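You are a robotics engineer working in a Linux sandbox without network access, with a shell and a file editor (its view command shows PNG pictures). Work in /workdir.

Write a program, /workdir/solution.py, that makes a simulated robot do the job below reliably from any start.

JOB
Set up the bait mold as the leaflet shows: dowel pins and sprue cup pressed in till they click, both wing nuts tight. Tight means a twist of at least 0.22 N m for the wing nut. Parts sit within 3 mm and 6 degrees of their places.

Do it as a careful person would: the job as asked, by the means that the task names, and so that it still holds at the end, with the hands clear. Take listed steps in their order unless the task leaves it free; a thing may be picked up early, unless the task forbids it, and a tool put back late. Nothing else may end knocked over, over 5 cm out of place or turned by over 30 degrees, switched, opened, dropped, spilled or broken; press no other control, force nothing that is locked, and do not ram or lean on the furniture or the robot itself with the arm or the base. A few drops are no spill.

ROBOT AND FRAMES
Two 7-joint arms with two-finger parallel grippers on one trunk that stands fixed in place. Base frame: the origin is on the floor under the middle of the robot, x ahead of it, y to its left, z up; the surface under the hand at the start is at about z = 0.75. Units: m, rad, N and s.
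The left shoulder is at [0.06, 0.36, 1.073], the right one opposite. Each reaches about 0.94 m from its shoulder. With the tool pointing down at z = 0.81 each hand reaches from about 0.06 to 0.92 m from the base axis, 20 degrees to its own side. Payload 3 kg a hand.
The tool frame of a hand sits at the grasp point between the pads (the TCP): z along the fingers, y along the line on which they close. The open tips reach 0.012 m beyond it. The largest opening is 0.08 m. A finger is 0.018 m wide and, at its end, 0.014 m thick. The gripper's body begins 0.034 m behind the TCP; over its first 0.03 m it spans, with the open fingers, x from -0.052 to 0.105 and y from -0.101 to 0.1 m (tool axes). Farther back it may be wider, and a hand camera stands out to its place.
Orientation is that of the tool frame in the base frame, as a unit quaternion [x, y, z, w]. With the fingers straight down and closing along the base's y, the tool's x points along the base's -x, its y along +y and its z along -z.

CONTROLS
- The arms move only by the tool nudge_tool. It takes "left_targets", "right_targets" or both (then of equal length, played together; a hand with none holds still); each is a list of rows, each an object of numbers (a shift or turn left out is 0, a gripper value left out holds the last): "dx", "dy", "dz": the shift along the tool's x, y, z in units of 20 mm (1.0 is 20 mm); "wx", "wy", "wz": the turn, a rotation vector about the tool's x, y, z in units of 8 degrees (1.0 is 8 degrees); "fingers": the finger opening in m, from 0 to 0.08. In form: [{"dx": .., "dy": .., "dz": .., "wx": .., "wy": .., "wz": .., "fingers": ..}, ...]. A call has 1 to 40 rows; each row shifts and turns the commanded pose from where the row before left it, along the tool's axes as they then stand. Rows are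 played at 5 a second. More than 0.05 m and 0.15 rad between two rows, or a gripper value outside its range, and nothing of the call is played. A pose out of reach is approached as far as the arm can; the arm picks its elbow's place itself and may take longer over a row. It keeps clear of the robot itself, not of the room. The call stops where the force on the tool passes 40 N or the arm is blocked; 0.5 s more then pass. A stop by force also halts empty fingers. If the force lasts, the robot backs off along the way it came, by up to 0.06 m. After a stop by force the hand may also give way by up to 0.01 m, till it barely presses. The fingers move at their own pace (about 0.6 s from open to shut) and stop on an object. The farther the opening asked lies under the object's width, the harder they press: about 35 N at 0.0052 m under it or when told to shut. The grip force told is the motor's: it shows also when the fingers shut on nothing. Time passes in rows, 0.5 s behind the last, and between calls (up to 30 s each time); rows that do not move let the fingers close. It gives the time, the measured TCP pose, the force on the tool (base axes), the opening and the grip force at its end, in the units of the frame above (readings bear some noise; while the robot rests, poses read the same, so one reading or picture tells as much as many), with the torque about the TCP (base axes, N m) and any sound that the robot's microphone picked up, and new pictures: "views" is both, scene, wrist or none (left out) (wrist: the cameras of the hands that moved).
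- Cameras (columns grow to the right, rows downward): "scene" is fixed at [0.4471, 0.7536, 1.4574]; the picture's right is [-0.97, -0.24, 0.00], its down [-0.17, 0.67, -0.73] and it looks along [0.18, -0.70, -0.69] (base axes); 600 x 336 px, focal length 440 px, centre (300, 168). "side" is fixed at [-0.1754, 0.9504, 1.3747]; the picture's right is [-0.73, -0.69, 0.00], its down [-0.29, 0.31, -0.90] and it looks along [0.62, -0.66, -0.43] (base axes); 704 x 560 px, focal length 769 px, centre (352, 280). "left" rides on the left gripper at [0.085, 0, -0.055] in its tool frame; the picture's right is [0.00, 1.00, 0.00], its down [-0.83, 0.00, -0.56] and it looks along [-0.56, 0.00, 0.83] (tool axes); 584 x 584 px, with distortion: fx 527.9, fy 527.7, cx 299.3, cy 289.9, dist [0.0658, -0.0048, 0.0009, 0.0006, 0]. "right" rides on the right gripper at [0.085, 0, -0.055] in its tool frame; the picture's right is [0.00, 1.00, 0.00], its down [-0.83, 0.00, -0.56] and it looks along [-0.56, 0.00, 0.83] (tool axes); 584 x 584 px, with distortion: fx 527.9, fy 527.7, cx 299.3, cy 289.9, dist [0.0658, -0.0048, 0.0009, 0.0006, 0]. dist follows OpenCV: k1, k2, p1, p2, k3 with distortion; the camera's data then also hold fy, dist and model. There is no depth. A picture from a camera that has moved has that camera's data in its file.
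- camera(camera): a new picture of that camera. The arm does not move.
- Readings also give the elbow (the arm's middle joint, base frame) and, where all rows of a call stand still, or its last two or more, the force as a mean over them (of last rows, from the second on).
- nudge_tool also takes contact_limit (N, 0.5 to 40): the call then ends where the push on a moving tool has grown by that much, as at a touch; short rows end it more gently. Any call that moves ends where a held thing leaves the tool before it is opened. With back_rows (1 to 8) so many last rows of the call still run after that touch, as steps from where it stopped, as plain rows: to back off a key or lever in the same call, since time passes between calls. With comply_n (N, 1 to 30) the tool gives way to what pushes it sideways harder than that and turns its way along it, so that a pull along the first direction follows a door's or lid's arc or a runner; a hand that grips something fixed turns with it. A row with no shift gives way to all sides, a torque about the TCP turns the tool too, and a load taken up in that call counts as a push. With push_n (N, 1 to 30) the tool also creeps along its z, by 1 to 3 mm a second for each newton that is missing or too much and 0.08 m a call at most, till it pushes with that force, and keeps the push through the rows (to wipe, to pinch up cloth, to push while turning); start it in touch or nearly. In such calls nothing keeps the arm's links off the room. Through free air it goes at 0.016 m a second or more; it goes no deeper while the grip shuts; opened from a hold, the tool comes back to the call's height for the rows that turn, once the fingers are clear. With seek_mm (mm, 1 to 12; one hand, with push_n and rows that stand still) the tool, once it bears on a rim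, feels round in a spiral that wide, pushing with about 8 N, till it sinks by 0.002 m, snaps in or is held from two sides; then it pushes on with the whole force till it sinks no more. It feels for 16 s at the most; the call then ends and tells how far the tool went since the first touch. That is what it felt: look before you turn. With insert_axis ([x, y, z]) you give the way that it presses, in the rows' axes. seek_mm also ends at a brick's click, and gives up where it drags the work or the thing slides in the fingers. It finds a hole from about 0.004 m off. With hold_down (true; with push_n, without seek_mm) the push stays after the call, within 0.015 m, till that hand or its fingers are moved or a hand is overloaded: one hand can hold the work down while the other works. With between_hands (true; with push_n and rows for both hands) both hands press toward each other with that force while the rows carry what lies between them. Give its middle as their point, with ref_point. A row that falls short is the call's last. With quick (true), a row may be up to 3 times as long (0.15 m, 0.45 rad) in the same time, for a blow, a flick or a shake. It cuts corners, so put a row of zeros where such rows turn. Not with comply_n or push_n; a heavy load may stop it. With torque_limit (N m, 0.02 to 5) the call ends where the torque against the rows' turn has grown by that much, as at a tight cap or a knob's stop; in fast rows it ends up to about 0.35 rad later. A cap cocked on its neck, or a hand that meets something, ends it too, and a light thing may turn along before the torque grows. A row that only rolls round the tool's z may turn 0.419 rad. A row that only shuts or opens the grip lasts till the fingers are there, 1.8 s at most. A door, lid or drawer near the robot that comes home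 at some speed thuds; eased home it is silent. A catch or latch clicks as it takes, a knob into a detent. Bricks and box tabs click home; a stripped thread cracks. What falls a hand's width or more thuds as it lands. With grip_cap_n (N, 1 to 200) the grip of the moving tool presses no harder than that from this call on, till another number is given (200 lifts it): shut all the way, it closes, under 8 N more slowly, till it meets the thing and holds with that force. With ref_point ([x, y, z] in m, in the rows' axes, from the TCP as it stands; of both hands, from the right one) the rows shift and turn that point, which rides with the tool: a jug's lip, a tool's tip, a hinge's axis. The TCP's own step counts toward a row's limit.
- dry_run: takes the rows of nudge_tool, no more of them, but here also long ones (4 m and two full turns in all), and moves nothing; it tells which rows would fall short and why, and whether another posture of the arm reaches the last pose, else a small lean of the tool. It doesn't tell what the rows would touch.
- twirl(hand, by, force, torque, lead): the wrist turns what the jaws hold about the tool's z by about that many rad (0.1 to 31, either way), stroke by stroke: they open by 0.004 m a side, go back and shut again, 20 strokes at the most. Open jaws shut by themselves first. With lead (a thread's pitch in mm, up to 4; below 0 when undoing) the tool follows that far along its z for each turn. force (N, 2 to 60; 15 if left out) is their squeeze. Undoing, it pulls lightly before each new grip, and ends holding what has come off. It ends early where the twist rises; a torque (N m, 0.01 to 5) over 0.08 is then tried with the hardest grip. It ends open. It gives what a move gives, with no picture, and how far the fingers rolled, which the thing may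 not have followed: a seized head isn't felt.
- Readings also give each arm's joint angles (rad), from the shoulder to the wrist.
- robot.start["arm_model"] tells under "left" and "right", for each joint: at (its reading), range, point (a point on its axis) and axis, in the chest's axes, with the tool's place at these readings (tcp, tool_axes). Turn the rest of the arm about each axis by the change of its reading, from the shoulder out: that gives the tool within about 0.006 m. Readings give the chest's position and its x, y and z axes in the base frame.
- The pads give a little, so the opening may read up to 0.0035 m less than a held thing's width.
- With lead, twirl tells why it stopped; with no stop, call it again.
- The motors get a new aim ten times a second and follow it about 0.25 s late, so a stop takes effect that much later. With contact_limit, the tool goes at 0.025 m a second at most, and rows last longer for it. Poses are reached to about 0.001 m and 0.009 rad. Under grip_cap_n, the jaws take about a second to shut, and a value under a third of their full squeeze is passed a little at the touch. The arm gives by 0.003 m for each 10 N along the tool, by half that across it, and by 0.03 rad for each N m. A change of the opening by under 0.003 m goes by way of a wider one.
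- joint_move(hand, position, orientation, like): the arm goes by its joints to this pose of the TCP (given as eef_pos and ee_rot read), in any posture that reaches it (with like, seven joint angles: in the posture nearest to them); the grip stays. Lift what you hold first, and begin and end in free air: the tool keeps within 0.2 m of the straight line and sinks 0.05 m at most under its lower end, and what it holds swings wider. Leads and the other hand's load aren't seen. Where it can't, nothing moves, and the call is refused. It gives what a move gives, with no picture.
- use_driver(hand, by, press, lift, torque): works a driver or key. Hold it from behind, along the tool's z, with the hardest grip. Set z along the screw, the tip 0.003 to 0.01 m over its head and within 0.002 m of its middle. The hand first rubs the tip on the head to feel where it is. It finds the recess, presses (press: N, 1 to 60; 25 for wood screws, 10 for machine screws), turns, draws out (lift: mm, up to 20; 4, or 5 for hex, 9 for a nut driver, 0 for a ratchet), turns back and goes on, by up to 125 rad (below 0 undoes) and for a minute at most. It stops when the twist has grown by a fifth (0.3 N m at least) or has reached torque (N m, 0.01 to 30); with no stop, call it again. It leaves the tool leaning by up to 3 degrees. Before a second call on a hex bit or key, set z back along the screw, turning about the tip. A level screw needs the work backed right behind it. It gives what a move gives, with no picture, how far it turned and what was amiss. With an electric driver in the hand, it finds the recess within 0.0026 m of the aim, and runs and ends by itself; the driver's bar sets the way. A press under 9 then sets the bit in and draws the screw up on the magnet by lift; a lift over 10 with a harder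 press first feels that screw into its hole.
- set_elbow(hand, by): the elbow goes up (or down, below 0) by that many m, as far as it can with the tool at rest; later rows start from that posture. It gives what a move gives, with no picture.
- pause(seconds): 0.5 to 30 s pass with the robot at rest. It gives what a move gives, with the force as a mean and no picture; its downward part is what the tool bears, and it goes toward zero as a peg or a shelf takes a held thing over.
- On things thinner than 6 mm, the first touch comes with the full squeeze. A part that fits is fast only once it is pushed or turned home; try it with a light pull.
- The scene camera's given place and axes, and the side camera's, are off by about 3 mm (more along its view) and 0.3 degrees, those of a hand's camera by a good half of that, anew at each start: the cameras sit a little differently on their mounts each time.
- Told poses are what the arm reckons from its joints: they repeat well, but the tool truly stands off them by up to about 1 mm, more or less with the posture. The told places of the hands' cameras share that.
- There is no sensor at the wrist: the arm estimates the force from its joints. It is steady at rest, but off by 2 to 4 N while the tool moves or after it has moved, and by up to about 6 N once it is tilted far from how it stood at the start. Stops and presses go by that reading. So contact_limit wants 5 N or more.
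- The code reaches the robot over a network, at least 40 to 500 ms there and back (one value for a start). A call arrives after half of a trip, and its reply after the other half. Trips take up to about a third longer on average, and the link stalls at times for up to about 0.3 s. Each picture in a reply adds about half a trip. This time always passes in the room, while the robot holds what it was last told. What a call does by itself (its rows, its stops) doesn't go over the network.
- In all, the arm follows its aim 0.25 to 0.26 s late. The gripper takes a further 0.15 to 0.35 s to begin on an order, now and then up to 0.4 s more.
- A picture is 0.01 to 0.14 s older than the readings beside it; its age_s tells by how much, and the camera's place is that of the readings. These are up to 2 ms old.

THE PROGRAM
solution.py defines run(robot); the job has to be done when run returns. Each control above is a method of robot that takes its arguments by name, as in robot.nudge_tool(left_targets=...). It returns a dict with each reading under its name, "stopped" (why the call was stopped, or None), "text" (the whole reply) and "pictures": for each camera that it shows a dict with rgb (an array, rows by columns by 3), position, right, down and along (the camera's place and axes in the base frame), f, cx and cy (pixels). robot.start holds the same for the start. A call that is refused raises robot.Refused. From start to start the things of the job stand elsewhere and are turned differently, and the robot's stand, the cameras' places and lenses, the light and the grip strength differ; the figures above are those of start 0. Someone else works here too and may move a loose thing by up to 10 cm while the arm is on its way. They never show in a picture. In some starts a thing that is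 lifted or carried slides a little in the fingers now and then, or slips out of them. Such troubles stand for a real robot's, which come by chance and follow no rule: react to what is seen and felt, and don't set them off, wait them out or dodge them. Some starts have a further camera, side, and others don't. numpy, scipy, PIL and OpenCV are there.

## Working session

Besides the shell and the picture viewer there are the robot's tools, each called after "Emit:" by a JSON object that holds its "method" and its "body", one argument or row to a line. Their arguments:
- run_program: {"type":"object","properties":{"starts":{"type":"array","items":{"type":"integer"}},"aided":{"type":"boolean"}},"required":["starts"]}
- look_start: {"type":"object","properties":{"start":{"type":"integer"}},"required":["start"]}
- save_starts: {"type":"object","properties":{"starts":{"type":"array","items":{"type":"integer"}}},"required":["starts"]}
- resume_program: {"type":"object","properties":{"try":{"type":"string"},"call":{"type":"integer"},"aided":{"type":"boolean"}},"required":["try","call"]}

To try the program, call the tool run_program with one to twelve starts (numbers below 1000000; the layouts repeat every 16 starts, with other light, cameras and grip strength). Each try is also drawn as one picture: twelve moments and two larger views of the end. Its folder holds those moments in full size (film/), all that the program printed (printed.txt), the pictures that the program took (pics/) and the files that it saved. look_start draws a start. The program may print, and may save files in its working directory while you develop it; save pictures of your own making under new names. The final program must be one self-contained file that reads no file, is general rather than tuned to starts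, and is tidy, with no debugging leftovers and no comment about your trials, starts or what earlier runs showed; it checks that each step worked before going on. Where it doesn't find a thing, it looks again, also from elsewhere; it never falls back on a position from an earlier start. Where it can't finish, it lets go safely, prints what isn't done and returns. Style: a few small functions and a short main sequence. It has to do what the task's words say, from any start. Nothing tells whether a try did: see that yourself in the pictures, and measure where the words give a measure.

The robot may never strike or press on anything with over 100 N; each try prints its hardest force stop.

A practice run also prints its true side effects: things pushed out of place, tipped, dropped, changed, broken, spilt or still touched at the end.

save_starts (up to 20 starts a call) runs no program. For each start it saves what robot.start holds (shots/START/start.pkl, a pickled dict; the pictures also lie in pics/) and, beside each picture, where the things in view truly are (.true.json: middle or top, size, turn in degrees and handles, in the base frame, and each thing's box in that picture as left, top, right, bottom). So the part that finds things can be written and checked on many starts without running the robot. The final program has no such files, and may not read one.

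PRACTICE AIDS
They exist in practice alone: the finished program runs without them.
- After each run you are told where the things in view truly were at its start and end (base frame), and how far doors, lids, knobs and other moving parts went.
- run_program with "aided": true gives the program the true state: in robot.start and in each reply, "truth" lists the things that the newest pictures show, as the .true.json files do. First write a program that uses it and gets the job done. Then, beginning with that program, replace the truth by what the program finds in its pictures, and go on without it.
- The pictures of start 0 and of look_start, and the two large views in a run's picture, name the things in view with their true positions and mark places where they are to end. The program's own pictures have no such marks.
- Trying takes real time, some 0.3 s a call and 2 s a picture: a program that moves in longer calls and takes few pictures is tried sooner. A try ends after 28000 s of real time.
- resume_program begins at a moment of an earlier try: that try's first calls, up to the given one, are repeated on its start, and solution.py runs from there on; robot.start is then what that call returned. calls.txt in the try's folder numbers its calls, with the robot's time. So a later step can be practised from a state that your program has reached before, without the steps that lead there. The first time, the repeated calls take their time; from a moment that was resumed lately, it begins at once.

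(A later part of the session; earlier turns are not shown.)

View /workdir/v/a.png

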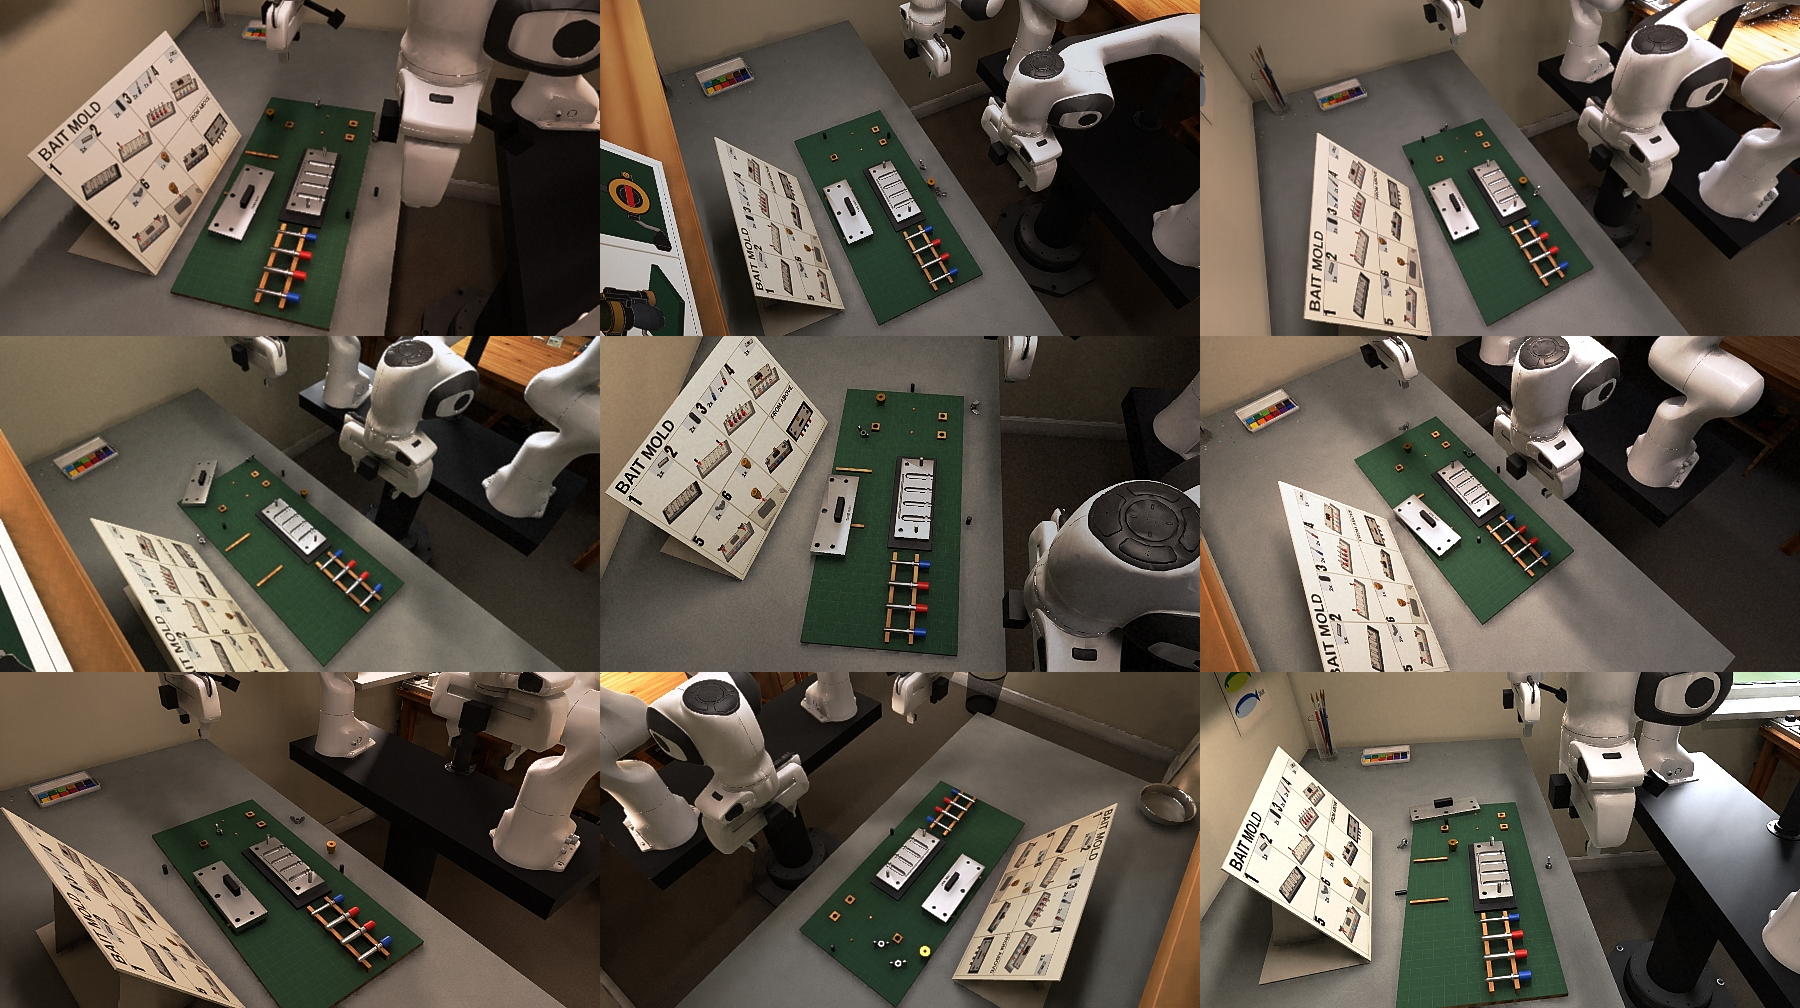

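View /workdir/v/b.png

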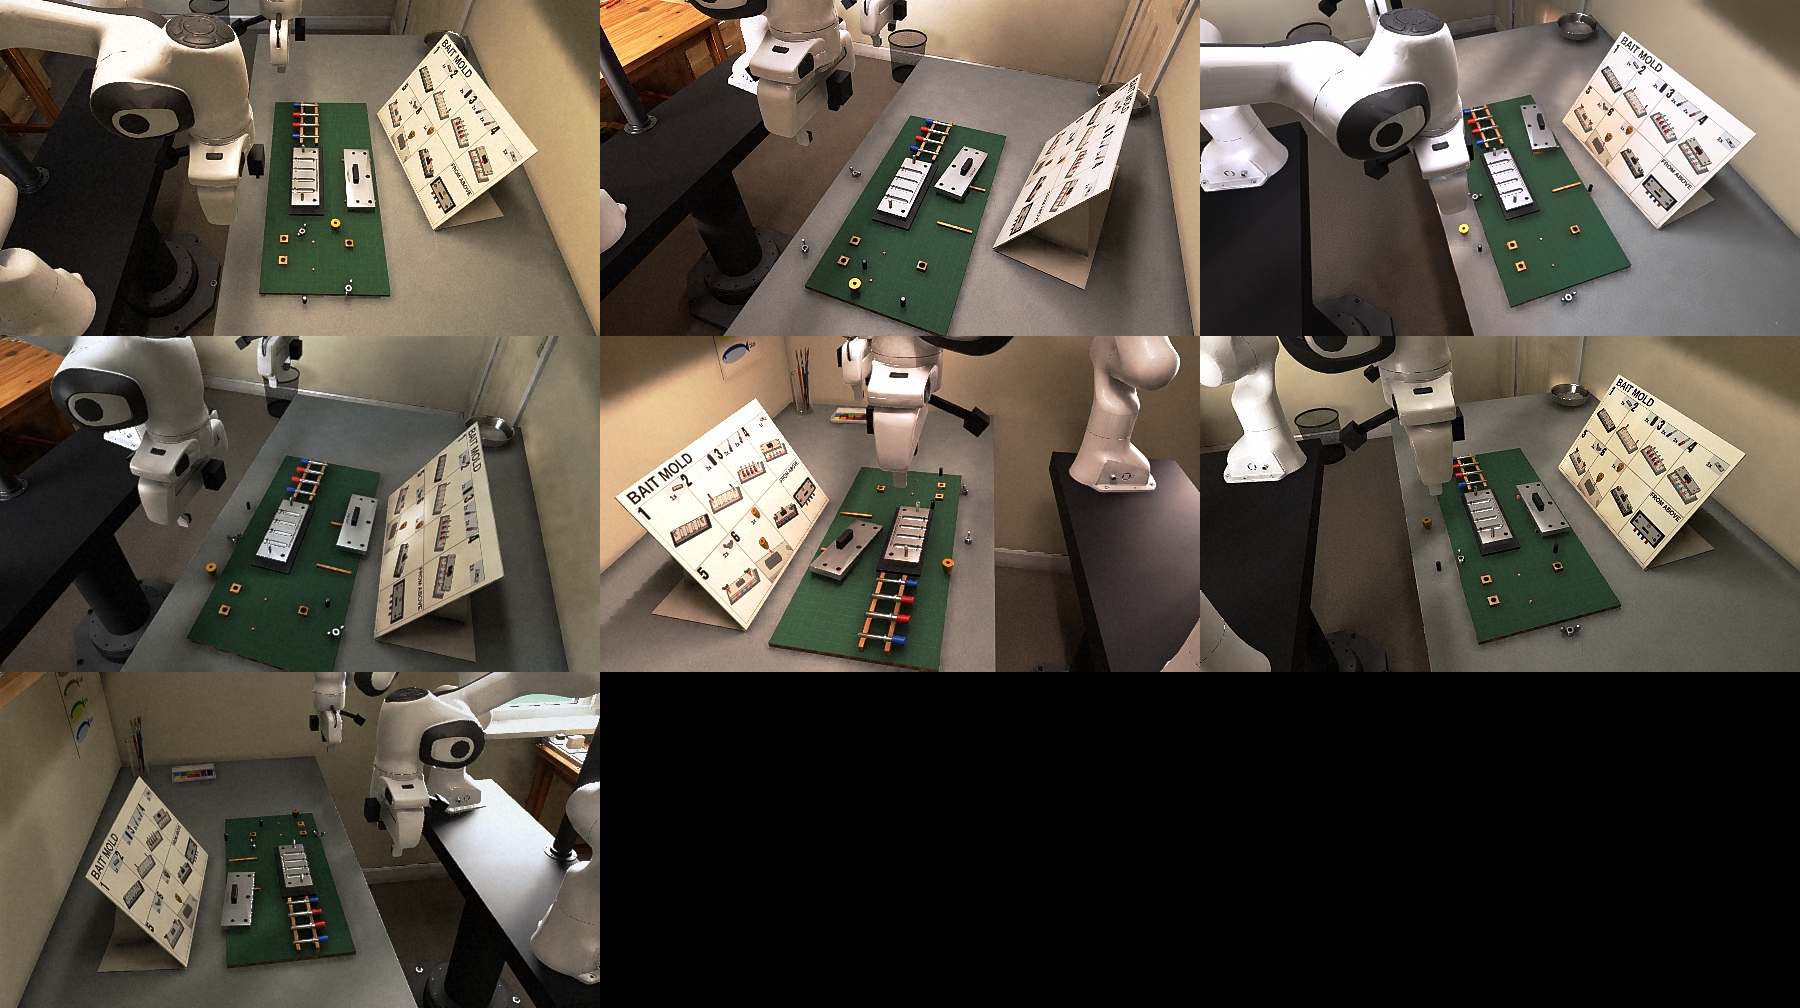

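```bash
cd /workdir; cat > tab.py <<'E'
import json,glob,pickle
for i in range(16):
    T={}
    for f in glob.glob(f'shots/{i}/pics/*.true.json'):
        for t in json.load(open(f))['things']:
            T[(t['name'],tuple(t['centre']))]=t
    d=pickle.load(open(f'shots/{i}/start.pkl','rb'))
    print('==',i,d['left_eef_pos'],d['right_eef_pos'],d['left_ee_rot'],d['right_ee_rot'],list(d['pictures']), d['chest position'])
    for k in sorted(T):
        t=T[k]; print('  ',t['name'].ljust(16),t['centre'],t['size'],t['yaw'],t['tilt'],t['foot_top_z'], {a:b for a,b in t.items() if a not in('name','centre','size','yaw','tilt','foot_top_z','box')} or '')
E
python3 tab.py
```

```text
== 0 [0.4075, 0.3453, 1.0893] [0.6732, -0.0401, 1.0177] [0.0, 1.0, 0.004, -0.001] [0.0, 1.0, 0.0, 0.0] ['scene', 'right', 'left', 'side'] [-0.0, 0.0001, 1.073]
   bait mold        [0.591, 0.1, 0.786] [0.224, 0.09, 0.052] -90.0 0 [0.76, 0.812] 
   dowel pin        [0.452, 0.081, 0.762] [0.01, 0.01, 0.025] -112.0 0 [0.75, 0.775] 
   dowel pin        [0.5, 0.166, 0.772] [0.01, 0.01, 0.025] 58.0 0 [0.76, 0.785] 
   leaflet          [0.907, 0.171, 0.883] [0.42, 0.193, 0.265] -92.0 0 [0.75, 1.015] 
   mold top         [0.717, 0.185, 0.784] [0.19, 0.07, 0.036] -93.0 6 [0.76, 0.807] 
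   mold work board  [0.633, 0.1, 0.762] [0.62, 0.29, 0.025] -90.0 0 [0.75, 0.775] 
   sprue cup        [0.749, -0.108, 0.774] [0.023, 0.023, 0.028] 132.0 0 [0.76, 0.788] 
   thick core rod   [0.588, 0.29, 0.777] [0.016, 0.08, 0.016] -90.0 0 [0.769, 0.786] 
   thick core rod   [0.588, 0.334, 0.777] [0.016, 0.08, 0.016] -90.0 0 [0.769, 0.786] 
   thin core rod    [0.588, 0.246, 0.776] [0.014, 0.08, 0.014] -90.0 0 [0.769, 0.783] 
   thin core rod    [0.588, 0.378, 0.776] [0.014, 0.08, 0.014] -90.0 0 [0.769, 0.783] 
   wing nut         [0.476, -0.104, 0.761] [0.039, 0.017, 0.021] 122.0 0 [0.75, 0.771] 
   wing nut         [0.642, -0.192, 0.771] [0.039, 0.017, 0.021] 90.0 0 [0.76, 0.781] 
== 1 [0.5147, 0.1138, 1.0636] [0.5151, -0.2697, 1.0394] [-0.001, 1.0, 0.0, 0.0] [-0.001, 1.0, 0.0, 0.001] ['scene', 'right', 'left', 'side'] [0.0001, -0.0002, 1.0729]
   bait mold        [0.691, -0.1, 0.786] [0.224, 0.09, 0.052] -90.0 0 [0.76, 0.812] 
   dowel pin        [0.613, -0.291, 0.772] [0.01, 0.01, 0.025] -112.0 0 [0.76, 0.785] 
   dowel pin        [0.789, -0.376, 0.772] [0.01, 0.01, 0.025] 75.0 0 [0.76, 0.785] 
   mold top         [0.828, -0.1, 0.786] [0.19, 0.07, 0.036] -90.0 0 [0.768, 0.804] 
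   mold work board  [0.733, -0.1, 0.762] [0.62, 0.29, 0.025] -90.0 0 [0.75, 0.775] 
   sprue cup        [0.579, -0.083, 0.764] [0.023, 0.023, 0.028] -143.0 0 [0.75, 0.778] 
   thick core rod   [0.688, 0.09, 0.777] [0.016, 0.08, 0.016] -90.0 0 [0.769, 0.786] 
   thick core rod   [0.688, 0.134, 0.777] [0.016, 0.08, 0.016] -90.0 0 [0.769, 0.786] 
   thin core rod    [0.688, 0.046, 0.776] [0.014, 0.08, 0.014] -90.0 0 [0.769, 0.783] 
   thin core rod    [0.688, 0.178, 0.776] [0.014, 0.08, 0.014] -90.0 0 [0.769, 0.783] 
   wing nut         [0.566, -0.052, 0.757] [0.039, 0.017, 0.021] 108.0 98 [0.743, 0.77] 
   wing nut         [0.569, -0.153, 0.761] [0.039, 0.017, 0.021] 87.0 0 [0.75, 0.771] 
== 2 [0.513, 0.2911, 1.0291] [0.6135, -0.298, 1.0714] [-0.001, 1.0, 0.0, 0.0] [-0.001, 1.0, 0.0, 0.0] ['scene', 'right', 'left', 'side'] [0.0001, -0.0, 1.0731]
   bait mold        [0.641, 0.05, 0.786] [0.224, 0.09, 0.052] -90.0 0 [0.76, 0.812] 
   dowel pin        [0.759, -0.243, 0.772] [0.01, 0.01, 0.025] 115.0 0 [0.76, 0.785] 
   dowel pin        [0.822, -0.168, 0.772] [0.01, 0.01, 0.025] -101.0 0 [0.76, 0.785] 
   mold top         [0.778, 0.05, 0.786] [0.19, 0.07, 0.036] -90.0 0 [0.768, 0.804] 
   mold work board  [0.683, 0.05, 0.762] [0.62, 0.29, 0.025] -90.0 0 [0.75, 0.775] 
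   sprue cup        [0.566, 0.064, 0.774] [0.023, 0.023, 0.028] 106.0 0 [0.76, 0.788] 
   thick core rod   [0.638, 0.24, 0.777] [0.016, 0.08, 0.016] -90.0 0 [0.769, 0.786] 
   thick core rod   [0.638, 0.284, 0.777] [0.016, 0.08, 0.016] -90.0 0 [0.769, 0.786] 
   thin core rod    [0.638, 0.196, 0.776] [0.014, 0.08, 0.014] -90.0 0 [0.769, 0.783] 
   thin core rod    [0.638, 0.328, 0.776] [0.014, 0.08, 0.014] -90.0 0 [0.769, 0.783] 
   wing nut         [0.547, 0.109, 0.771] [0.039, 0.017, 0.021] 35.0 0 [0.76, 0.781] 
   wing nut         [0.678, -0.27, 0.761] [0.039, 0.017, 0.021] 27.0 0 [0.75, 0.771] 
== 3 [0.5371, 0.1602, 1.0218] [0.5377, -0.2401, 1.093] [0.0, 1.0, 0.0, 0.0] [-0.001, 1.0, 0.0, 0.0] ['scene', 'right', 'left', 'side'] [0.0001, 0.0001, 1.0731]
   bait mold        [0.641, 0.0, 0.786] [0.224, 0.09, 0.052] -90.0 0 [0.76, 0.812] 
   dowel pin        [0.517, -0.182, 0.762] [0.01, 0.01, 0.025] 162.0 0 [0.75, 0.775] 
   dowel pin        [0.776, -0.133, 0.772] [0.01, 0.01, 0.025] 40.0 0 [0.76, 0.785] 
   mold top         [0.731, -0.324, 0.777] [0.19, 0.07, 0.036] -135.0 5 [0.75, 0.803] 
   mold work board  [0.683, 0.0, 0.762] [0.62, 0.29, 0.025] -90.0 0 [0.75, 0.775] 
   sprue cup        [0.529, -0.071, 0.764] [0.023, 0.023, 0.028] -105.0 0 [0.75, 0.778] 
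   thick core rod   [0.638, 0.19, 0.777] [0.016, 0.08, 0.016] -90.0 0 [0.769, 0.786] 
   thick core rod   [0.638, 0.234, 0.777] [0.016, 0.08, 0.016] -90.0 0 [0.769, 0.786] 
   thin core rod    [0.638, 0.146, 0.776] [0.014, 0.08, 0.014] -90.0 0 [0.769, 0.783] 
   thin core rod    [0.638, 0.278, 0.776] [0.014, 0.08, 0.014] -90.0 0 [0.769, 0.783] 
   wing nut         [0.558, -0.299, 0.771] [0.039, 0.017, 0.021] 5.0 0 [0.76, 0.781] 
   wing nut         [0.846, -0.145, 0.761] [0.039, 0.017, 0.021] -86.0 0 [0.75, 0.771] 
== 4 [0.523, 0.2297, 1.0702] [0.5398, -0.2489, 1.0467] [0.0, 1.0, 0.0, 0.0] [0.0, 1.0, 0.0, 0.0] ['scene', 'right', 'left', 'side'] [0.0001, 0.0, 1.073]
   bait mold        [0.691, -0.1, 0.786] [0.224, 0.09, 0.052] -90.0 0 [0.76, 0.812] 
   dowel pin        [0.572, -0.065, 0.762] [0.01, 0.01, 0.025] 156.0 0 [0.75, 0.775] 
   dowel pin        [0.716, -0.423, 0.762] [0.01, 0.01, 0.025] -122.0 0 [0.75, 0.775] 
   mold top         [0.849, -0.053, 0.784] [0.19, 0.07, 0.036] -91.0 4 [0.76, 0.809] 
   mold work board  [0.733, -0.1, 0.762] [0.62, 0.29, 0.025] -90.0 0 [0.75, 0.775] 
   sprue cup        [0.788, -0.365, 0.774] [0.023, 0.023, 0.028] 98.0 0 [0.76, 0.788] 
   thick core rod   [0.688, 0.09, 0.777] [0.016, 0.08, 0.016] -90.0 0 [0.769, 0.786] 
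   thick core rod   [0.688, 0.134, 0.777] [0.016, 0.08, 0.016] -90.0 0 [0.769, 0.786] 
   thin core rod    [0.688, 0.046, 0.776] [0.014, 0.08, 0.014] -90.0 0 [0.769, 0.783] 
   thin core rod    [0.688, 0.178, 0.776] [0.014, 0.08, 0.014] -90.0 0 [0.769, 0.783] 
   wing nut         [0.559, -0.379, 0.757] [0.039, 0.017, 0.021] 93.0 98 [0.743, 0.77] 
   wing nut         [0.819, -0.269, 0.771] [0.039, 0.017, 0.021] 137.0 0 [0.76, 0.781] 
== 5 [0.5084, 0.3032, 1.0069] [0.5683, -0.1248, 1.0339] [0.0, 1.0, 0.0, 0.0] [-0.001, 1.0, 0.0, 0.0] ['scene', 'right', 'left', 'side'] [0.0001, -0.0, 1.073]
   bait mold        [0.541, 0.1, 0.786] [0.224, 0.09, 0.052] -90.0 0 [0.76, 0.812] 
   dowel pin        [0.424, 0.092, 0.762] [0.01, 0.01, 0.025] -24.0 0 [0.75, 0.775] 
   dowel pin        [0.609, 0.242, 0.772] [0.01, 0.01, 0.025] -118.0 0 [0.76, 0.785] 
   leaflet          [0.892, 0.218, 0.883] [0.42, 0.193, 0.265] -101.0 0 [0.75, 1.015] 
   mold top         [0.687, 0.123, 0.786] [0.19, 0.07, 0.036] -84.0 0 [0.768, 0.804] 
   mold work board  [0.583, 0.1, 0.762] [0.62, 0.29, 0.025] -90.0 0 [0.75, 0.775] 
   sprue cup        [0.587, -0.131, 0.774] [0.023, 0.023, 0.028] 143.0 0 [0.76, 0.788] 
   thick core rod   [0.538, 0.29, 0.777] [0.016, 0.08, 0.016] -90.0 0 [0.769, 0.786] 
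   thick core rod   [0.538, 0.334, 0.777] [0.016, 0.08, 0.016] -90.0 0 [0.769, 0.786] 
   thin core rod    [0.538, 0.246, 0.776] [0.014, 0.08, 0.014] -90.0 0 [0.769, 0.783] 
   thin core rod    [0.538, 0.378, 0.776] [0.014, 0.08, 0.014] -90.0 0 [0.769, 0.783] 
   wing nut         [0.457, -0.004, 0.771] [0.039, 0.017, 0.021] 123.0 0 [0.76, 0.781] 
   wing nut         [0.54, -0.236, 0.757] [0.039, 0.017, 0.021] -179.0 98 [0.743, 0.77] 
== 6 [0.3806, 0.3542, 1.0933] [0.6635, -0.1084, 1.0512] [0.001, 1.0, 0.0, 0.002] [-0.001, 1.0, 0.0, 0.0] ['scene', 'right', 'left', 'side'] [0.0001, 0.0002, 1.073]
   bait mold        [0.591, 0.1, 0.786] [0.224, 0.09, 0.052] -90.0 0 [0.76, 0.812] 
   dowel pin        [0.483, 0.169, 0.762] [0.01, 0.01, 0.025] 100.0 0 [0.75, 0.775] 
   dowel pin        [0.801, -0.062, 0.762] [0.01, 0.01, 0.025] -124.0 0 [0.75, 0.775] 
   leaflet          [0.945, 0.145, 0.883] [0.42, 0.193, 0.265] -82.0 0 [0.75, 1.015] 
   mold top         [0.728, 0.1, 0.786] [0.19, 0.07, 0.036] -90.0 0 [0.768, 0.804] 
   mold work board  [0.633, 0.1, 0.762] [0.62, 0.29, 0.025] -90.0 0 [0.75, 0.775] 
   sprue cup        [0.455, 0.098, 0.764] [0.023, 0.023, 0.028] -177.0 0 [0.75, 0.778] 
   thick core rod   [0.588, 0.29, 0.777] [0.016, 0.08, 0.016] -90.0 0 [0.769, 0.786] 
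   thick core rod   [0.588, 0.334, 0.777] [0.016, 0.08, 0.016] -90.0 0 [0.769, 0.786] 
   thin core rod    [0.588, 0.246, 0.776] [0.014, 0.08, 0.014] -90.0 0 [0.769, 0.783] 
   thin core rod    [0.588, 0.378, 0.776] [0.014, 0.08, 0.014] -90.0 0 [0.769, 0.783] 
   wing nut         [0.445, -0.052, 0.761] [0.039, 0.017, 0.021] -43.0 0 [0.75, 0.771] 
   wing nut         [0.639, -0.114, 0.771] [0.039, 0.017, 0.021] -95.0 0 [0.76, 0.781] 
== 7 [0.5738, 0.1572, 1.0745] [0.5336, -0.2935, 1.041] [0.0, 1.0, 0.0, 0.0] [0.0, 1.0, 0.0, 0.001] ['scene', 'right', 'left', 'side'] [-0.0, 0.0001, 1.0731]
   bait mold        [0.691, -0.05, 0.786] [0.224, 0.09, 0.052] -90.0 0 [0.76, 0.812] 
   dowel pin        [0.595, -0.003, 0.772] [0.01, 0.01, 0.025] 126.0 0 [0.76, 0.785] 
   dowel pin        [0.689, -0.347, 0.772] [0.01, 0.01, 0.025] 157.0 0 [0.76, 0.785] 
   mold top         [0.828, -0.05, 0.786] [0.19, 0.07, 0.036] -90.0 0 [0.768, 0.804] 
   mold work board  [0.733, -0.05, 0.762] [0.62, 0.29, 0.025] -90.0 0 [0.75, 0.775] 
   sprue cup        [0.864, -0.233, 0.774] [0.023, 0.023, 0.028] 4.0 0 [0.76, 0.788] 
   thick core rod   [0.688, 0.14, 0.777] [0.016, 0.08, 0.016] -90.0 0 [0.769, 0.786] 
   thick core rod   [0.688, 0.184, 0.777] [0.016, 0.08, 0.016] -90.0 0 [0.769, 0.786] 
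   thin core rod    [0.688, 0.096, 0.776] [0.014, 0.08, 0.014] -90.0 0 [0.769, 0.783] 
   thin core rod    [0.688, 0.228, 0.776] [0.014, 0.08, 0.014] -90.0 0 [0.769, 0.783] 
   wing nut         [0.771, -0.273, 0.771] [0.039, 0.017, 0.021] -147.0 0 [0.76, 0.781] 
   wing nut         [0.829, -0.286, 0.771] [0.039, 0.017, 0.021] 42.0 0 [0.76, 0.781] 
== 8 [0.5203, 0.3179, 1.0398] [0.5244, -0.1791, 1.0055] [-0.001, 1.0, 0.0, 0.001] [0.0, 1.0, 0.0, 0.0] ['scene', 'right', 'left', 'side'] [-0.0, 0.0, 1.0731]
   bait mold        [0.641, 0.1, 0.786] [0.224, 0.09, 0.052] -90.0 0 [0.76, 0.812] 
   dowel pin        [0.738, -0.109, 0.772] [0.01, 0.01, 0.025] -34.0 0 [0.76, 0.785] 
   dowel pin        [0.842, 0.125, 0.755] [0.01, 0.01, 0.025] 94.0 90 [0.748, 0.761] 
   mold top         [0.743, -0.182, 0.778] [0.19, 0.07, 0.036] 11.0 0 [0.76, 0.796] 
   mold work board  [0.683, 0.1, 0.762] [0.62, 0.29, 0.025] -90.0 0 [0.75, 0.775] 
   sprue cup        [0.723, -0.003, 0.774] [0.023, 0.023, 0.028] -29.0 0 [0.76, 0.788] 
   thick core rod   [0.638, 0.29, 0.777] [0.016, 0.08, 0.016] -90.0 0 [0.769, 0.786] 
   thick core rod   [0.638, 0.334, 0.777] [0.016, 0.08, 0.016] -90.0 0 [0.769, 0.786] 
   thin core rod    [0.638, 0.246, 0.776] [0.014, 0.08, 0.014] -90.0 0 [0.769, 0.783] 
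   thin core rod    [0.638, 0.378, 0.776] [0.014, 0.08, 0.014] -90.0 0 [0.769, 0.783] 
   wing nut         [0.5, 0.075, 0.761] [0.039, 0.017, 0.021] 81.0 0 [0.75, 0.771] 
   wing nut         [0.85, -0.056, 0.756] [0.039, 0.017, 0.021] -111.0 116 [0.744, 0.769] 
== 9 [0.5309, 0.1351, 1.0652] [0.4718, -0.2544, 1.0913] [-0.001, 1.0, 0.0, -0.001] [0.0, 1.0, 0.0, -0.001] ['scene', 'right', 'left', 'side'] [0.0002, 0.0001, 1.073]
   bait mold        [0.591, 0.0, 0.786] [0.224, 0.09, 0.052] -90.0 0 [0.76, 0.812] 
   dowel pin        [0.457, 0.015, 0.762] [0.01, 0.01, 0.025] -63.0 0 [0.75, 0.775] 
   dowel pin        [0.589, -0.325, 0.762] [0.01, 0.01, 0.025] 112.0 0 [0.75, 0.775] 
   mold top         [0.728, 0.0, 0.786] [0.19, 0.07, 0.036] -90.0 0 [0.768, 0.804] 
   mold work board  [0.633, 0.0, 0.762] [0.62, 0.29, 0.025] -90.0 0 [0.75, 0.775] 
   sprue cup        [0.661, -0.146, 0.774] [0.023, 0.023, 0.028] 144.0 0 [0.76, 0.788] 
   thick core rod   [0.588, 0.19, 0.777] [0.016, 0.08, 0.016] -90.0 0 [0.769, 0.786] 
   thick core rod   [0.588, 0.234, 0.777] [0.016, 0.08, 0.016] -90.0 0 [0.769, 0.786] 
   thin core rod    [0.588, 0.146, 0.776] [0.014, 0.08, 0.014] -90.0 0 [0.769, 0.783] 
   thin core rod    [0.588, 0.278, 0.776] [0.014, 0.08, 0.014] -90.0 0 [0.769, 0.783] 
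   wing nut         [0.581, -0.16, 0.771] [0.039, 0.017, 0.021] 61.0 0 [0.76, 0.781] 
   wing nut         [0.685, -0.3, 0.771] [0.039, 0.017, 0.021] -113.0 0 [0.76, 0.781] 
== 10 [0.5393, 0.2454, 1.0374] [0.6246, -0.2148, 1.1099] [0.0, 1.0, 0.0, -0.001] [0.0, 1.0, 0.0, 0.001] ['scene', 'right', 'left', 'side'] [0.0001, 0.0001, 1.0731]
   bait mold        [0.691, 0.0, 0.786] [0.224, 0.09, 0.052] -90.0 0 [0.76, 0.812] 
   dowel pin        [0.684, -0.231, 0.772] [0.01, 0.01, 0.025] -113.0 0 [0.76, 0.785] 
   dowel pin        [0.786, -0.281, 0.772] [0.01, 0.01, 0.025] 111.0 0 [0.76, 0.785] 
   mold top         [0.8, 0.11, 0.784] [0.19, 0.07, 0.036] 82.0 3 [0.76, 0.807] 
   mold work board  [0.733, 0.0, 0.762] [0.62, 0.29, 0.025] -90.0 0 [0.75, 0.775] 
   sprue cup        [0.689, -0.285, 0.774] [0.023, 0.023, 0.028] -139.0 0 [0.76, 0.788] 
   thick core rod   [0.688, 0.19, 0.777] [0.016, 0.08, 0.016] -90.0 0 [0.769, 0.786] 
   thick core rod   [0.688, 0.234, 0.777] [0.016, 0.08, 0.016] -90.0 0 [0.769, 0.786] 
   thin core rod    [0.688, 0.146, 0.776] [0.014, 0.08, 0.014] -90.0 0 [0.769, 0.783] 
   thin core rod    [0.688, 0.278, 0.776] [0.014, 0.08, 0.014] -90.0 0 [0.769, 0.783] 
   wing nut         [0.542, -0.23, 0.761] [0.039, 0.017, 0.021] 127.0 0 [0.75, 0.771] 
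   wing nut         [0.542, 0.02, 0.761] [0.039, 0.017, 0.021] -20.0 0 [0.75, 0.771] 
== 11 [0.4771, 0.2867, 1.1123] [0.5109, -0.1207, 1.0662] [0.002, 1.0, 0.0, 0.0] [-0.001, 1.0, 0.0, 0.0] ['scene', 'right', 'left', 'side'] [0.0001, -0.0001, 1.073]
   bait mold        [0.691, 0.05, 0.786] [0.224, 0.09, 0.052] -90.0 0 [0.76, 0.812] 
   dowel pin        [0.565, -0.111, 0.762] [0.01, 0.01, 0.025] 125.0 0 [0.75, 0.775] 
   dowel pin        [0.887, -0.039, 0.762] [0.01, 0.01, 0.025] -137.0 0 [0.75, 0.775] 
   mold top         [0.838, 0.208, 0.782] [0.19, 0.07, 0.036] 80.0 2 [0.76, 0.805] 
   mold work board  [0.733, 0.05, 0.762] [0.62, 0.29, 0.025] -90.0 0 [0.75, 0.775] 
   sprue cup        [0.542, -0.057, 0.764] [0.023, 0.023, 0.028] 57.0 0 [0.75, 0.778] 
   thick core rod   [0.688, 0.24, 0.777] [0.016, 0.08, 0.016] -90.0 0 [0.769, 0.786] 
   thick core rod   [0.688, 0.284, 0.777] [0.016, 0.08, 0.016] -90.0 0 [0.769, 0.786] 
   thin core rod    [0.688, 0.196, 0.776] [0.014, 0.08, 0.014] -90.0 0 [0.769, 0.783] 
   thin core rod    [0.688, 0.328, 0.776] [0.014, 0.08, 0.014] -90.0 0 [0.769, 0.783] 
   wing nut         [0.594, 0.027, 0.771] [0.039, 0.017, 0.021] 154.0 0 [0.76, 0.781] 
   wing nut         [0.711, -0.281, 0.761] [0.039, 0.017, 0.021] 8.0 0 [0.75, 0.771] 
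== 12 [0.5447, 0.318, 1.0433] [0.5533, -0.1336, 1.0255] [-0.002, 1.0, -0.001, 0.001] [-0.001, 1.0, 0.0, 0.0] ['scene', 'right', 'left', 'side'] [0.0, -0.0001, 1.073]
   bait mold        [0.641, 0.05, 0.786] [0.224, 0.09, 0.052] -90.0 0 [0.76, 0.812] 
   dowel pin        [0.514, 0.118, 0.762] [0.01, 0.01, 0.025] -51.0 0 [0.75, 0.775] 
   dowel pin        [0.786, -0.11, 0.772] [0.01, 0.01, 0.025] 120.0 0 [0.76, 0.785] 
   mold top         [0.804, 0.137, 0.781] [0.19, 0.07, 0.036] -90.0 2 [0.76, 0.802] 
   mold work board  [0.683, 0.05, 0.762] [0.62, 0.29, 0.025] -90.0 0 [0.75, 0.775] 
   sprue cup        [0.517, -0.101, 0.764] [0.023, 0.023, 0.028] 167.0 0 [0.75, 0.778] 
   thick core rod   [0.638, 0.24, 0.777] [0.016, 0.08, 0.016] -90.0 0 [0.769, 0.786] 
   thick core rod   [0.638, 0.284, 0.777] [0.016, 0.08, 0.016] -90.0 0 [0.769, 0.786] 
   thin core rod    [0.638, 0.196, 0.776] [0.014, 0.08, 0.014] -90.0 0 [0.769, 0.783] 
   thin core rod    [0.638, 0.328, 0.776] [0.014, 0.08, 0.014] -90.0 0 [0.769, 0.783] 
   wing nut         [0.525, 0.005, 0.763] [0.039, 0.017, 0.021] -166.0 20 [0.745, 0.78] 
   wing nut         [0.817, -0.167, 0.771] [0.039, 0.017, 0.021] 42.0 0 [0.76, 0.781] 
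== 13 [0.5112, 0.241, 1.0655] [0.6659, -0.1157, 1.0465] [0.0, 1.0, 0.0, 0.0] [-0.001, 1.0, 0.0, 0.0] ['scene', 'right', 'left', 'side'] [-0.0001, -0.0001, 1.0729]
   bait mold        [0.541, 0.05, 0.786] [0.224, 0.09, 0.052] -90.0 0 [0.76, 0.812] 
   dowel pin        [0.496, -0.247, 0.772] [0.01, 0.01, 0.025] 88.0 0 [0.76, 0.785] 
   dowel pin        [0.5, -0.084, 0.772] [0.01, 0.01, 0.025] 135.0 0 [0.76, 0.785] 
   leaflet          [0.87, 0.125, 0.883] [0.42, 0.193, 0.265] -92.0 0 [0.75, 1.015] 
   mold top         [0.657, 0.11, 0.786] [0.19, 0.07, 0.036] 77.0 4 [0.76, 0.811] 
   mold work board  [0.583, 0.05, 0.762] [0.62, 0.29, 0.025] -90.0 0 [0.75, 0.775] 
   sprue cup        [0.444, 0.137, 0.774] [0.023, 0.023, 0.028] -109.0 0 [0.76, 0.788] 
   thick core rod   [0.538, 0.24, 0.777] [0.016, 0.08, 0.016] -90.0 0 [0.769, 0.786] 
   thick core rod   [0.538, 0.284, 0.777] [0.016, 0.08, 0.016] -90.0 0 [0.769, 0.786] 
   thin core rod    [0.538, 0.196, 0.776] [0.014, 0.08, 0.014] -90.0 0 [0.769, 0.783] 
   thin core rod    [0.538, 0.328, 0.776] [0.014, 0.08, 0.014] -90.0 0 [0.769, 0.783] 
   wing nut         [0.407, 0.02, 0.761] [0.039, 0.017, 0.021] -90.0 0 [0.75, 0.771] 
   wing nut         [0.424, -0.181, 0.761] [0.039, 0.017, 0.021] -71.0 0 [0.75, 0.771] 
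== 14 [0.4792, 0.0764, 1.0202] [0.4529, -0.3049, 1.0773] [-0.001, 1.0, 0.0, 0.0] [0.0, 1.0, 0.0, 0.0] ['scene', 'right', 'left', 'side'] [-0.0, 0.0001, 1.0728]
   bait mold        [0.591, -0.1, 0.786] [0.224, 0.09, 0.052] -90.0 0 [0.76, 0.812] 
   dowel pin        [0.45, -0.212, 0.762] [0.01, 0.01, 0.025] -47.0 0 [0.75, 0.775] 
   dowel pin        [0.708, -0.243, 0.772] [0.01, 0.01, 0.025] -98.0 0 [0.76, 0.785] 
   mold top         [0.728, -0.1, 0.786] [0.19, 0.07, 0.036] -90.0 0 [0.768, 0.804] 
   mold work board  [0.633, -0.1, 0.762] [0.62, 0.29, 0.025] -90.0 0 [0.75, 0.775] 
   sprue cup        [0.446, -0.071, 0.764] [0.023, 0.023, 0.028] -178.0 0 [0.75, 0.778] 
   thick core rod   [0.588, 0.09, 0.777] [0.016, 0.08, 0.016] -90.0 0 [0.769, 0.786] 
   thick core rod   [0.588, 0.134, 0.777] [0.016, 0.08, 0.016] -90.0 0 [0.769, 0.786] 
   thin core rod    [0.588, 0.046, 0.776] [0.014, 0.08, 0.014] -90.0 0 [0.769, 0.783] 
   thin core rod    [0.588, 0.178, 0.776] [0.014, 0.08, 0.014] -90.0 0 [0.769, 0.783] 
   wing nut         [0.5, -0.209, 0.771] [0.039, 0.017, 0.021] -89.0 0 [0.76, 0.781] 
   wing nut         [0.657, -0.434, 0.761] [0.039, 0.017, 0.021] -9.0 0 [0.75, 0.771] 
== 15 [0.4801, 0.2706, 1.0415] [0.5054, -0.2549, 1.0275] [0.0, 1.0, 0.0, 0.0] [0.0, 1.0, 0.0, 0.001] ['scene', 'right', 'left', 'side'] [-0.0001, -0.0, 1.0729]
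   bait mold        [0.641, 0.0, 0.786] [0.224, 0.09, 0.052] -90.0 0 [0.76, 0.812] 
   dowel pin        [0.714, -0.248, 0.772] [0.01, 0.01, 0.025] -121.0 0 [0.76, 0.785] 
   dowel pin        [0.825, -0.182, 0.772] [0.01, 0.01, 0.025] -117.0 0 [0.76, 0.785] 
   mold top         [0.795, 0.109, 0.784] [0.19, 0.07, 0.036] 84.0 3 [0.76, 0.808] 
   mold work board  [0.683, 0.0, 0.762] [0.62, 0.29, 0.025] -90.0 0 [0.75, 0.775] 
   sprue cup        [0.598, -0.285, 0.774] [0.023, 0.023, 0.028] -79.0 0 [0.76, 0.788] 
   thick core rod   [0.638, 0.19, 0.777] [0.016, 0.08, 0.016] -90.0 0 [0.769, 0.786] 
   thick core rod   [0.638, 0.234, 0.777] [0.016, 0.08, 0.016] -90.0 0 [0.769, 0.786] 
   thin core rod    [0.638, 0.146, 0.776] [0.014, 0.08, 0.014] -90.0 0 [0.769, 0.783] 
   thin core rod    [0.638, 0.278, 0.776] [0.014, 0.08, 0.014] -90.0 0 [0.769, 0.783] 
   wing nut         [0.544, -0.163, 0.771] [0.039, 0.017, 0.021] -19.0 0 [0.76, 0.781] 
   wing nut         [0.747, -0.132, 0.771] [0.039, 0.017, 0.021] 100.0 0 [0.76, 0.781] 
```

Emit:
{"method": "look_start", "body": {
  "start": 1
}}

```text
clock: 0.0
left_eef_pos: [0.5147, 0.1138, 1.0636]
left_ee_rot: [-0.001, 1.0, 0.0, 0.0]
left_force: [0.0, 0.0, 0.0]
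left_torque: [0.0, 0.0, 0.0]
left_finger_gap: 0.08
left_finger_force: 0.1
left_joint angles: [0.407, -0.082, 0.089, 2.185, 0.009, 1.037, 0.49]
left_elbow: [0.108, 0.3309, 1.3951]
right_eef_pos: [0.5151, -0.2697, 1.0394]
right_ee_rot: [-0.001, 1.0, 0.0, 0.001]
right_force: [0.0, 0.0, 0.0]
right_torque: [0.0, 0.0, 0.0]
right_finger_gap: 0.08
right_finger_force: 0.1
right_joint angles: [0.112, -0.213, 0.082, 2.395, 0.021, 0.958, 0.178]
right_elbow: [0.073, -0.3521, 1.3991]
chest position: [0.0001, -0.0002, 1.0729]
chest axes: [[1.0, 0.0004, 0.0], [-0.0004, 1.0, 0.0], [0.0, 0.0, 1.0]]
pictures: runs/002_start1/pics/000_scene.png, runs/002_start1/pics/000_right.png, runs/002_start1/pics/000_left.png, runs/002_start1/pics/000_side.png
```

```bash
cd /workdir; python3 -c "
from PIL import Image
W=Image.new('RGB',(584*3,584*2))
for k,i in enumerate([0,5,6,13,9,14]):
    W.paste(Image.open(f'shots/{i}/pics/000_right.png'),((k%3)*584,(k//3)*584))
W.save('v/a.png')
W=Image.new('RGB',(584*3,584*2))
for k,i in enumerate([0,5,6,13,9,14]):
    W.paste(Image.open(f'shots/{i}/pics/000_left.png'),((k%3)*584,(k//3)*584))
W.save('v/b.png')
"
```

```text
(no output)
```

View /workdir/v/a.png

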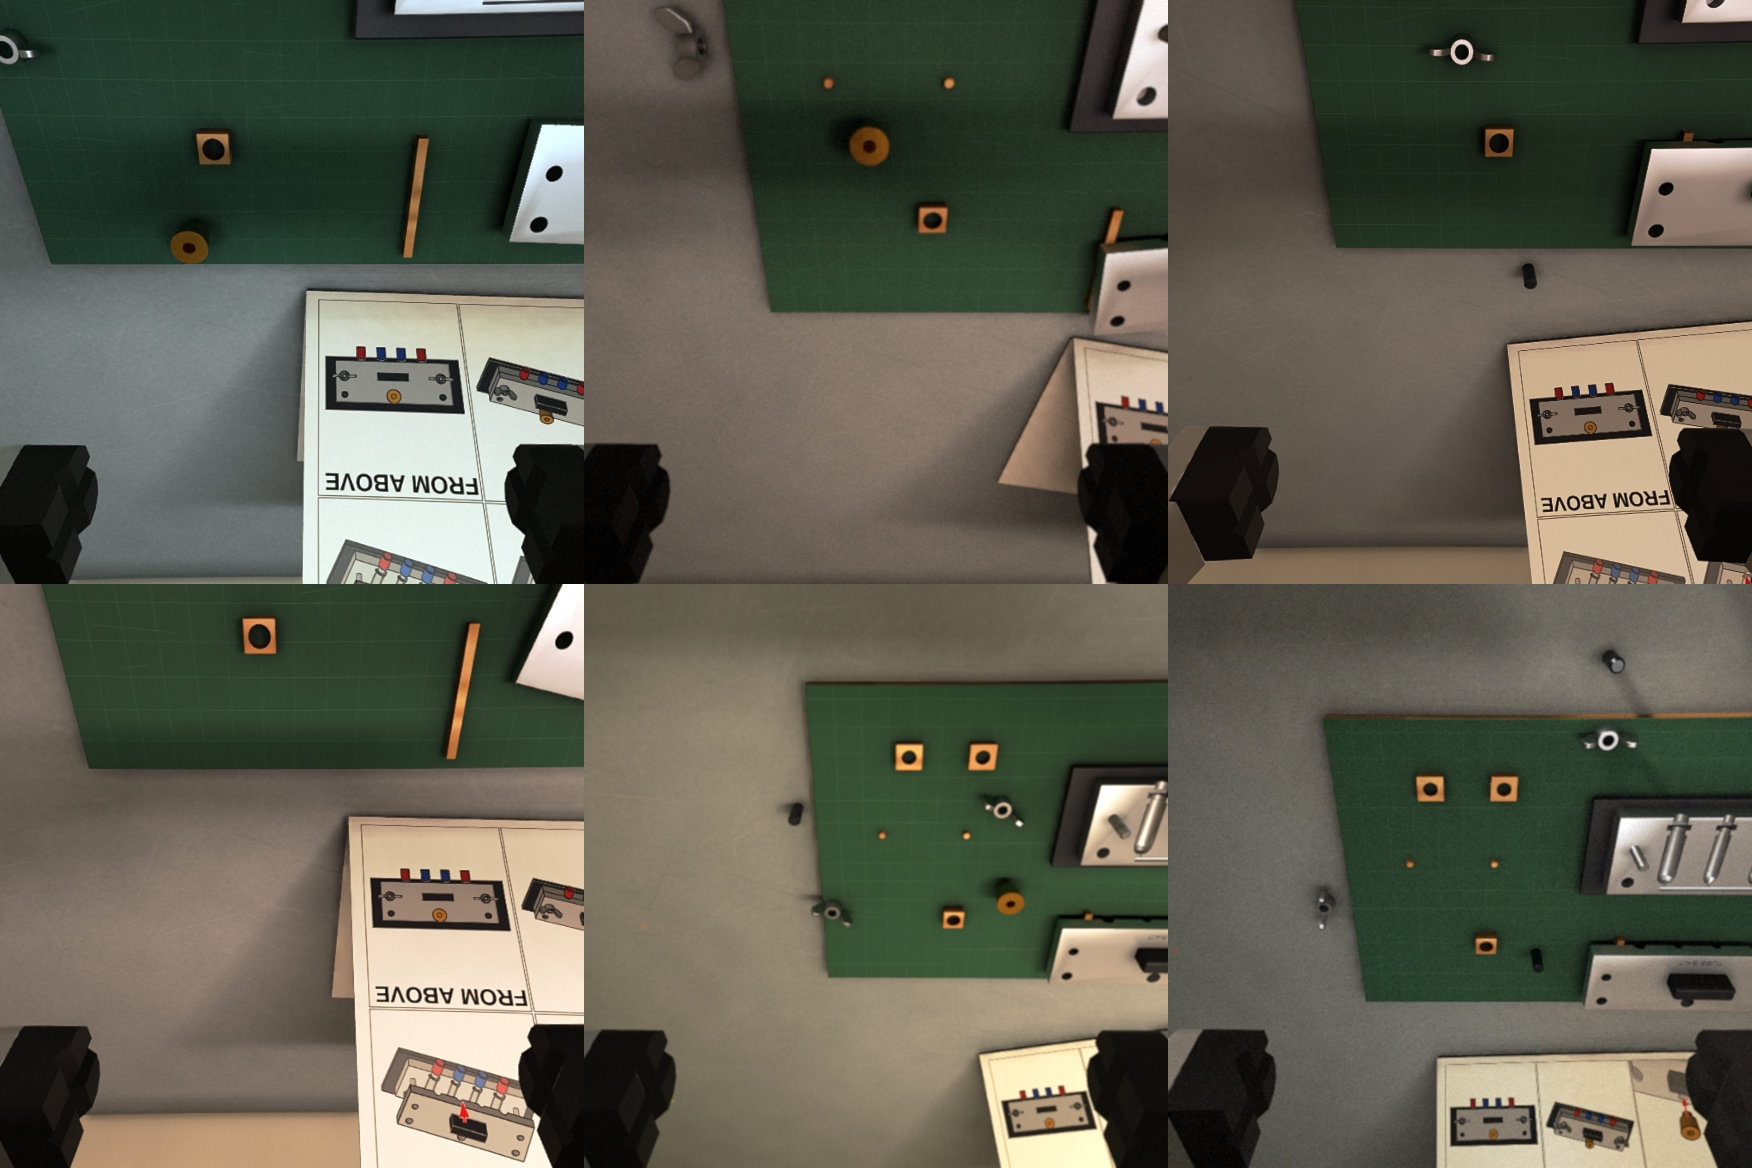

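```bash
cd /workdir; mkdir -p dev; cat > dev/base0.py <<'E'
import numpy as np, cv2
from scipy.spatial.transform import Rotation as Rot
DOWN = np.diag([-1.0, 1.0, -1.0])
def rz(a): return Rot.from_euler('z', a, degrees=True).as_matrix()
def ry(a): return Rot.from_euler('y', a, degrees=True).as_matrix()
def rx(a): return Rot.from_euler('x', a, degrees=True).as_matrix()
def tool(yaw=0, pitch=0):
    """pitch>0: fingers point forward (away from the camera side)"""
    return rz(yaw) @ ry(-pitch) @ DOWN
CAM = np.array([0.085, 0, -0.055]); ALONG = np.array([-0.562, 0, 0.827])
class Arm:
    def __init__(s, robot, name):
        s.robot, s.name = robot, name; s.r = robot.start
    @property
    def p(s): return np.array(s.r[s.name + '_eef_pos'])
    @property
    def R(s): return Rot.from_quat(s.r[s.name + '_ee_rot']).as_matrix()
    @property
    def F(s): return np.array(s.r[s.name + '_force'])
    @property
    def gap(s): return s.r[s.name + '_finger_gap']
    def rows(s, p, R, step=0.04, turn=0.14, p0=None, R0=None):
        p0 = s.p if p0 is None else p0; R0 = s.R if R0 is None else R0
        w = Rot.from_matrix(R0.T @ R).as_rotvec()
        n = int(max(1, np.ceil(np.linalg.norm(p - p0) / step), np.ceil(np.linalg.norm(w) / turn)))
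        out = []
        for i in range(n):
            Ri = R0 @ Rot.from_rotvec(w * i / n).as_matrix()
            d = Ri.T @ (p - p0) / n / 0.02; a = w / n / np.radians(8)
            out.append(dict(zip(('dx','dy','dz','wx','wy','wz'), map(float, [*d, *a]))))
        return out
    def play(s, rows, **k):
        s.r = s.robot.nudge_tool(**{s.name + '_targets': rows}, **k); 
        if s.r['stopped']: print('STOPPED', s.r['stopped'])
        return s.r
    def go(s, p, R=None, fingers=None, step=0.04, **k):
        R = s.R if R is None else R
        rows = s.rows(np.array(p, float), R, step)
        if fingers is not None: rows[0]['fingers'] = fingers
        while len(rows) > 40: s.play(rows[:40]); rows = rows[40:]
        s.play(rows, **k)
        print('go', np.round(p,4), 'err mm', np.round((s.p - p) * 1e3, 2), 'deg', np.round(np.degrees(Rot.from_matrix(s.R @ R.T).as_rotvec()), 2), 'F', s.F, 'gap', s.gap, 't', s.r['clock'])
        return s.r
    def look(s, target, dist, R, **k):
        p = np.array(target) - R @ ALONG * dist - R @ CAM
        return s.go(p, R, views='wrist', **k)
E
cat > dev/e1.py <<'E'
def run(robot):
    L, Rr = Arm(robot, 'left'), Arm(robot, 'right')
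    Rr.go([0.5,-0.3,1.05], tool())
    L.look([0.907,0.27,0.885], 0.26, tool(0,20))
    L.look([0.907,0.08,0.885], 0.26, tool(0,20))
    L.go([0.55,0.1,1.0],tool())
    L.look([0.591,0.1,0.785], 0.25, tool(0,-20))
    L.look([0.591,0.15,0.785], 0.16, tool(0,0))
    L.look([0.591,0.05,0.785], 0.16, tool(0,0))
    L.look([0.588,0.31,0.777], 0.18, tool(0,0))
    L.look([0.717,0.185,0.785], 0.22, tool(0,-10))
    L.look([0.5,0.166,0.772], 0.14, tool(0,0))
    L.go([0.45,0.35,1.05],tool())
    Rr.look([0.642,-0.192,0.771],0.14,tool(0,0))
    Rr.look([0.642,-0.192,0.771],0.17,tool(0,20))
    Rr.look([0.749,-0.108,0.774],0.14,tool(0,0))
    Rr.look([0.749,-0.108,0.774],0.17,tool(0,25))
    print(Rr.r['text'])
E
cat dev/base0.py dev/e1.py > solution.py
```

```text
(no output)
```

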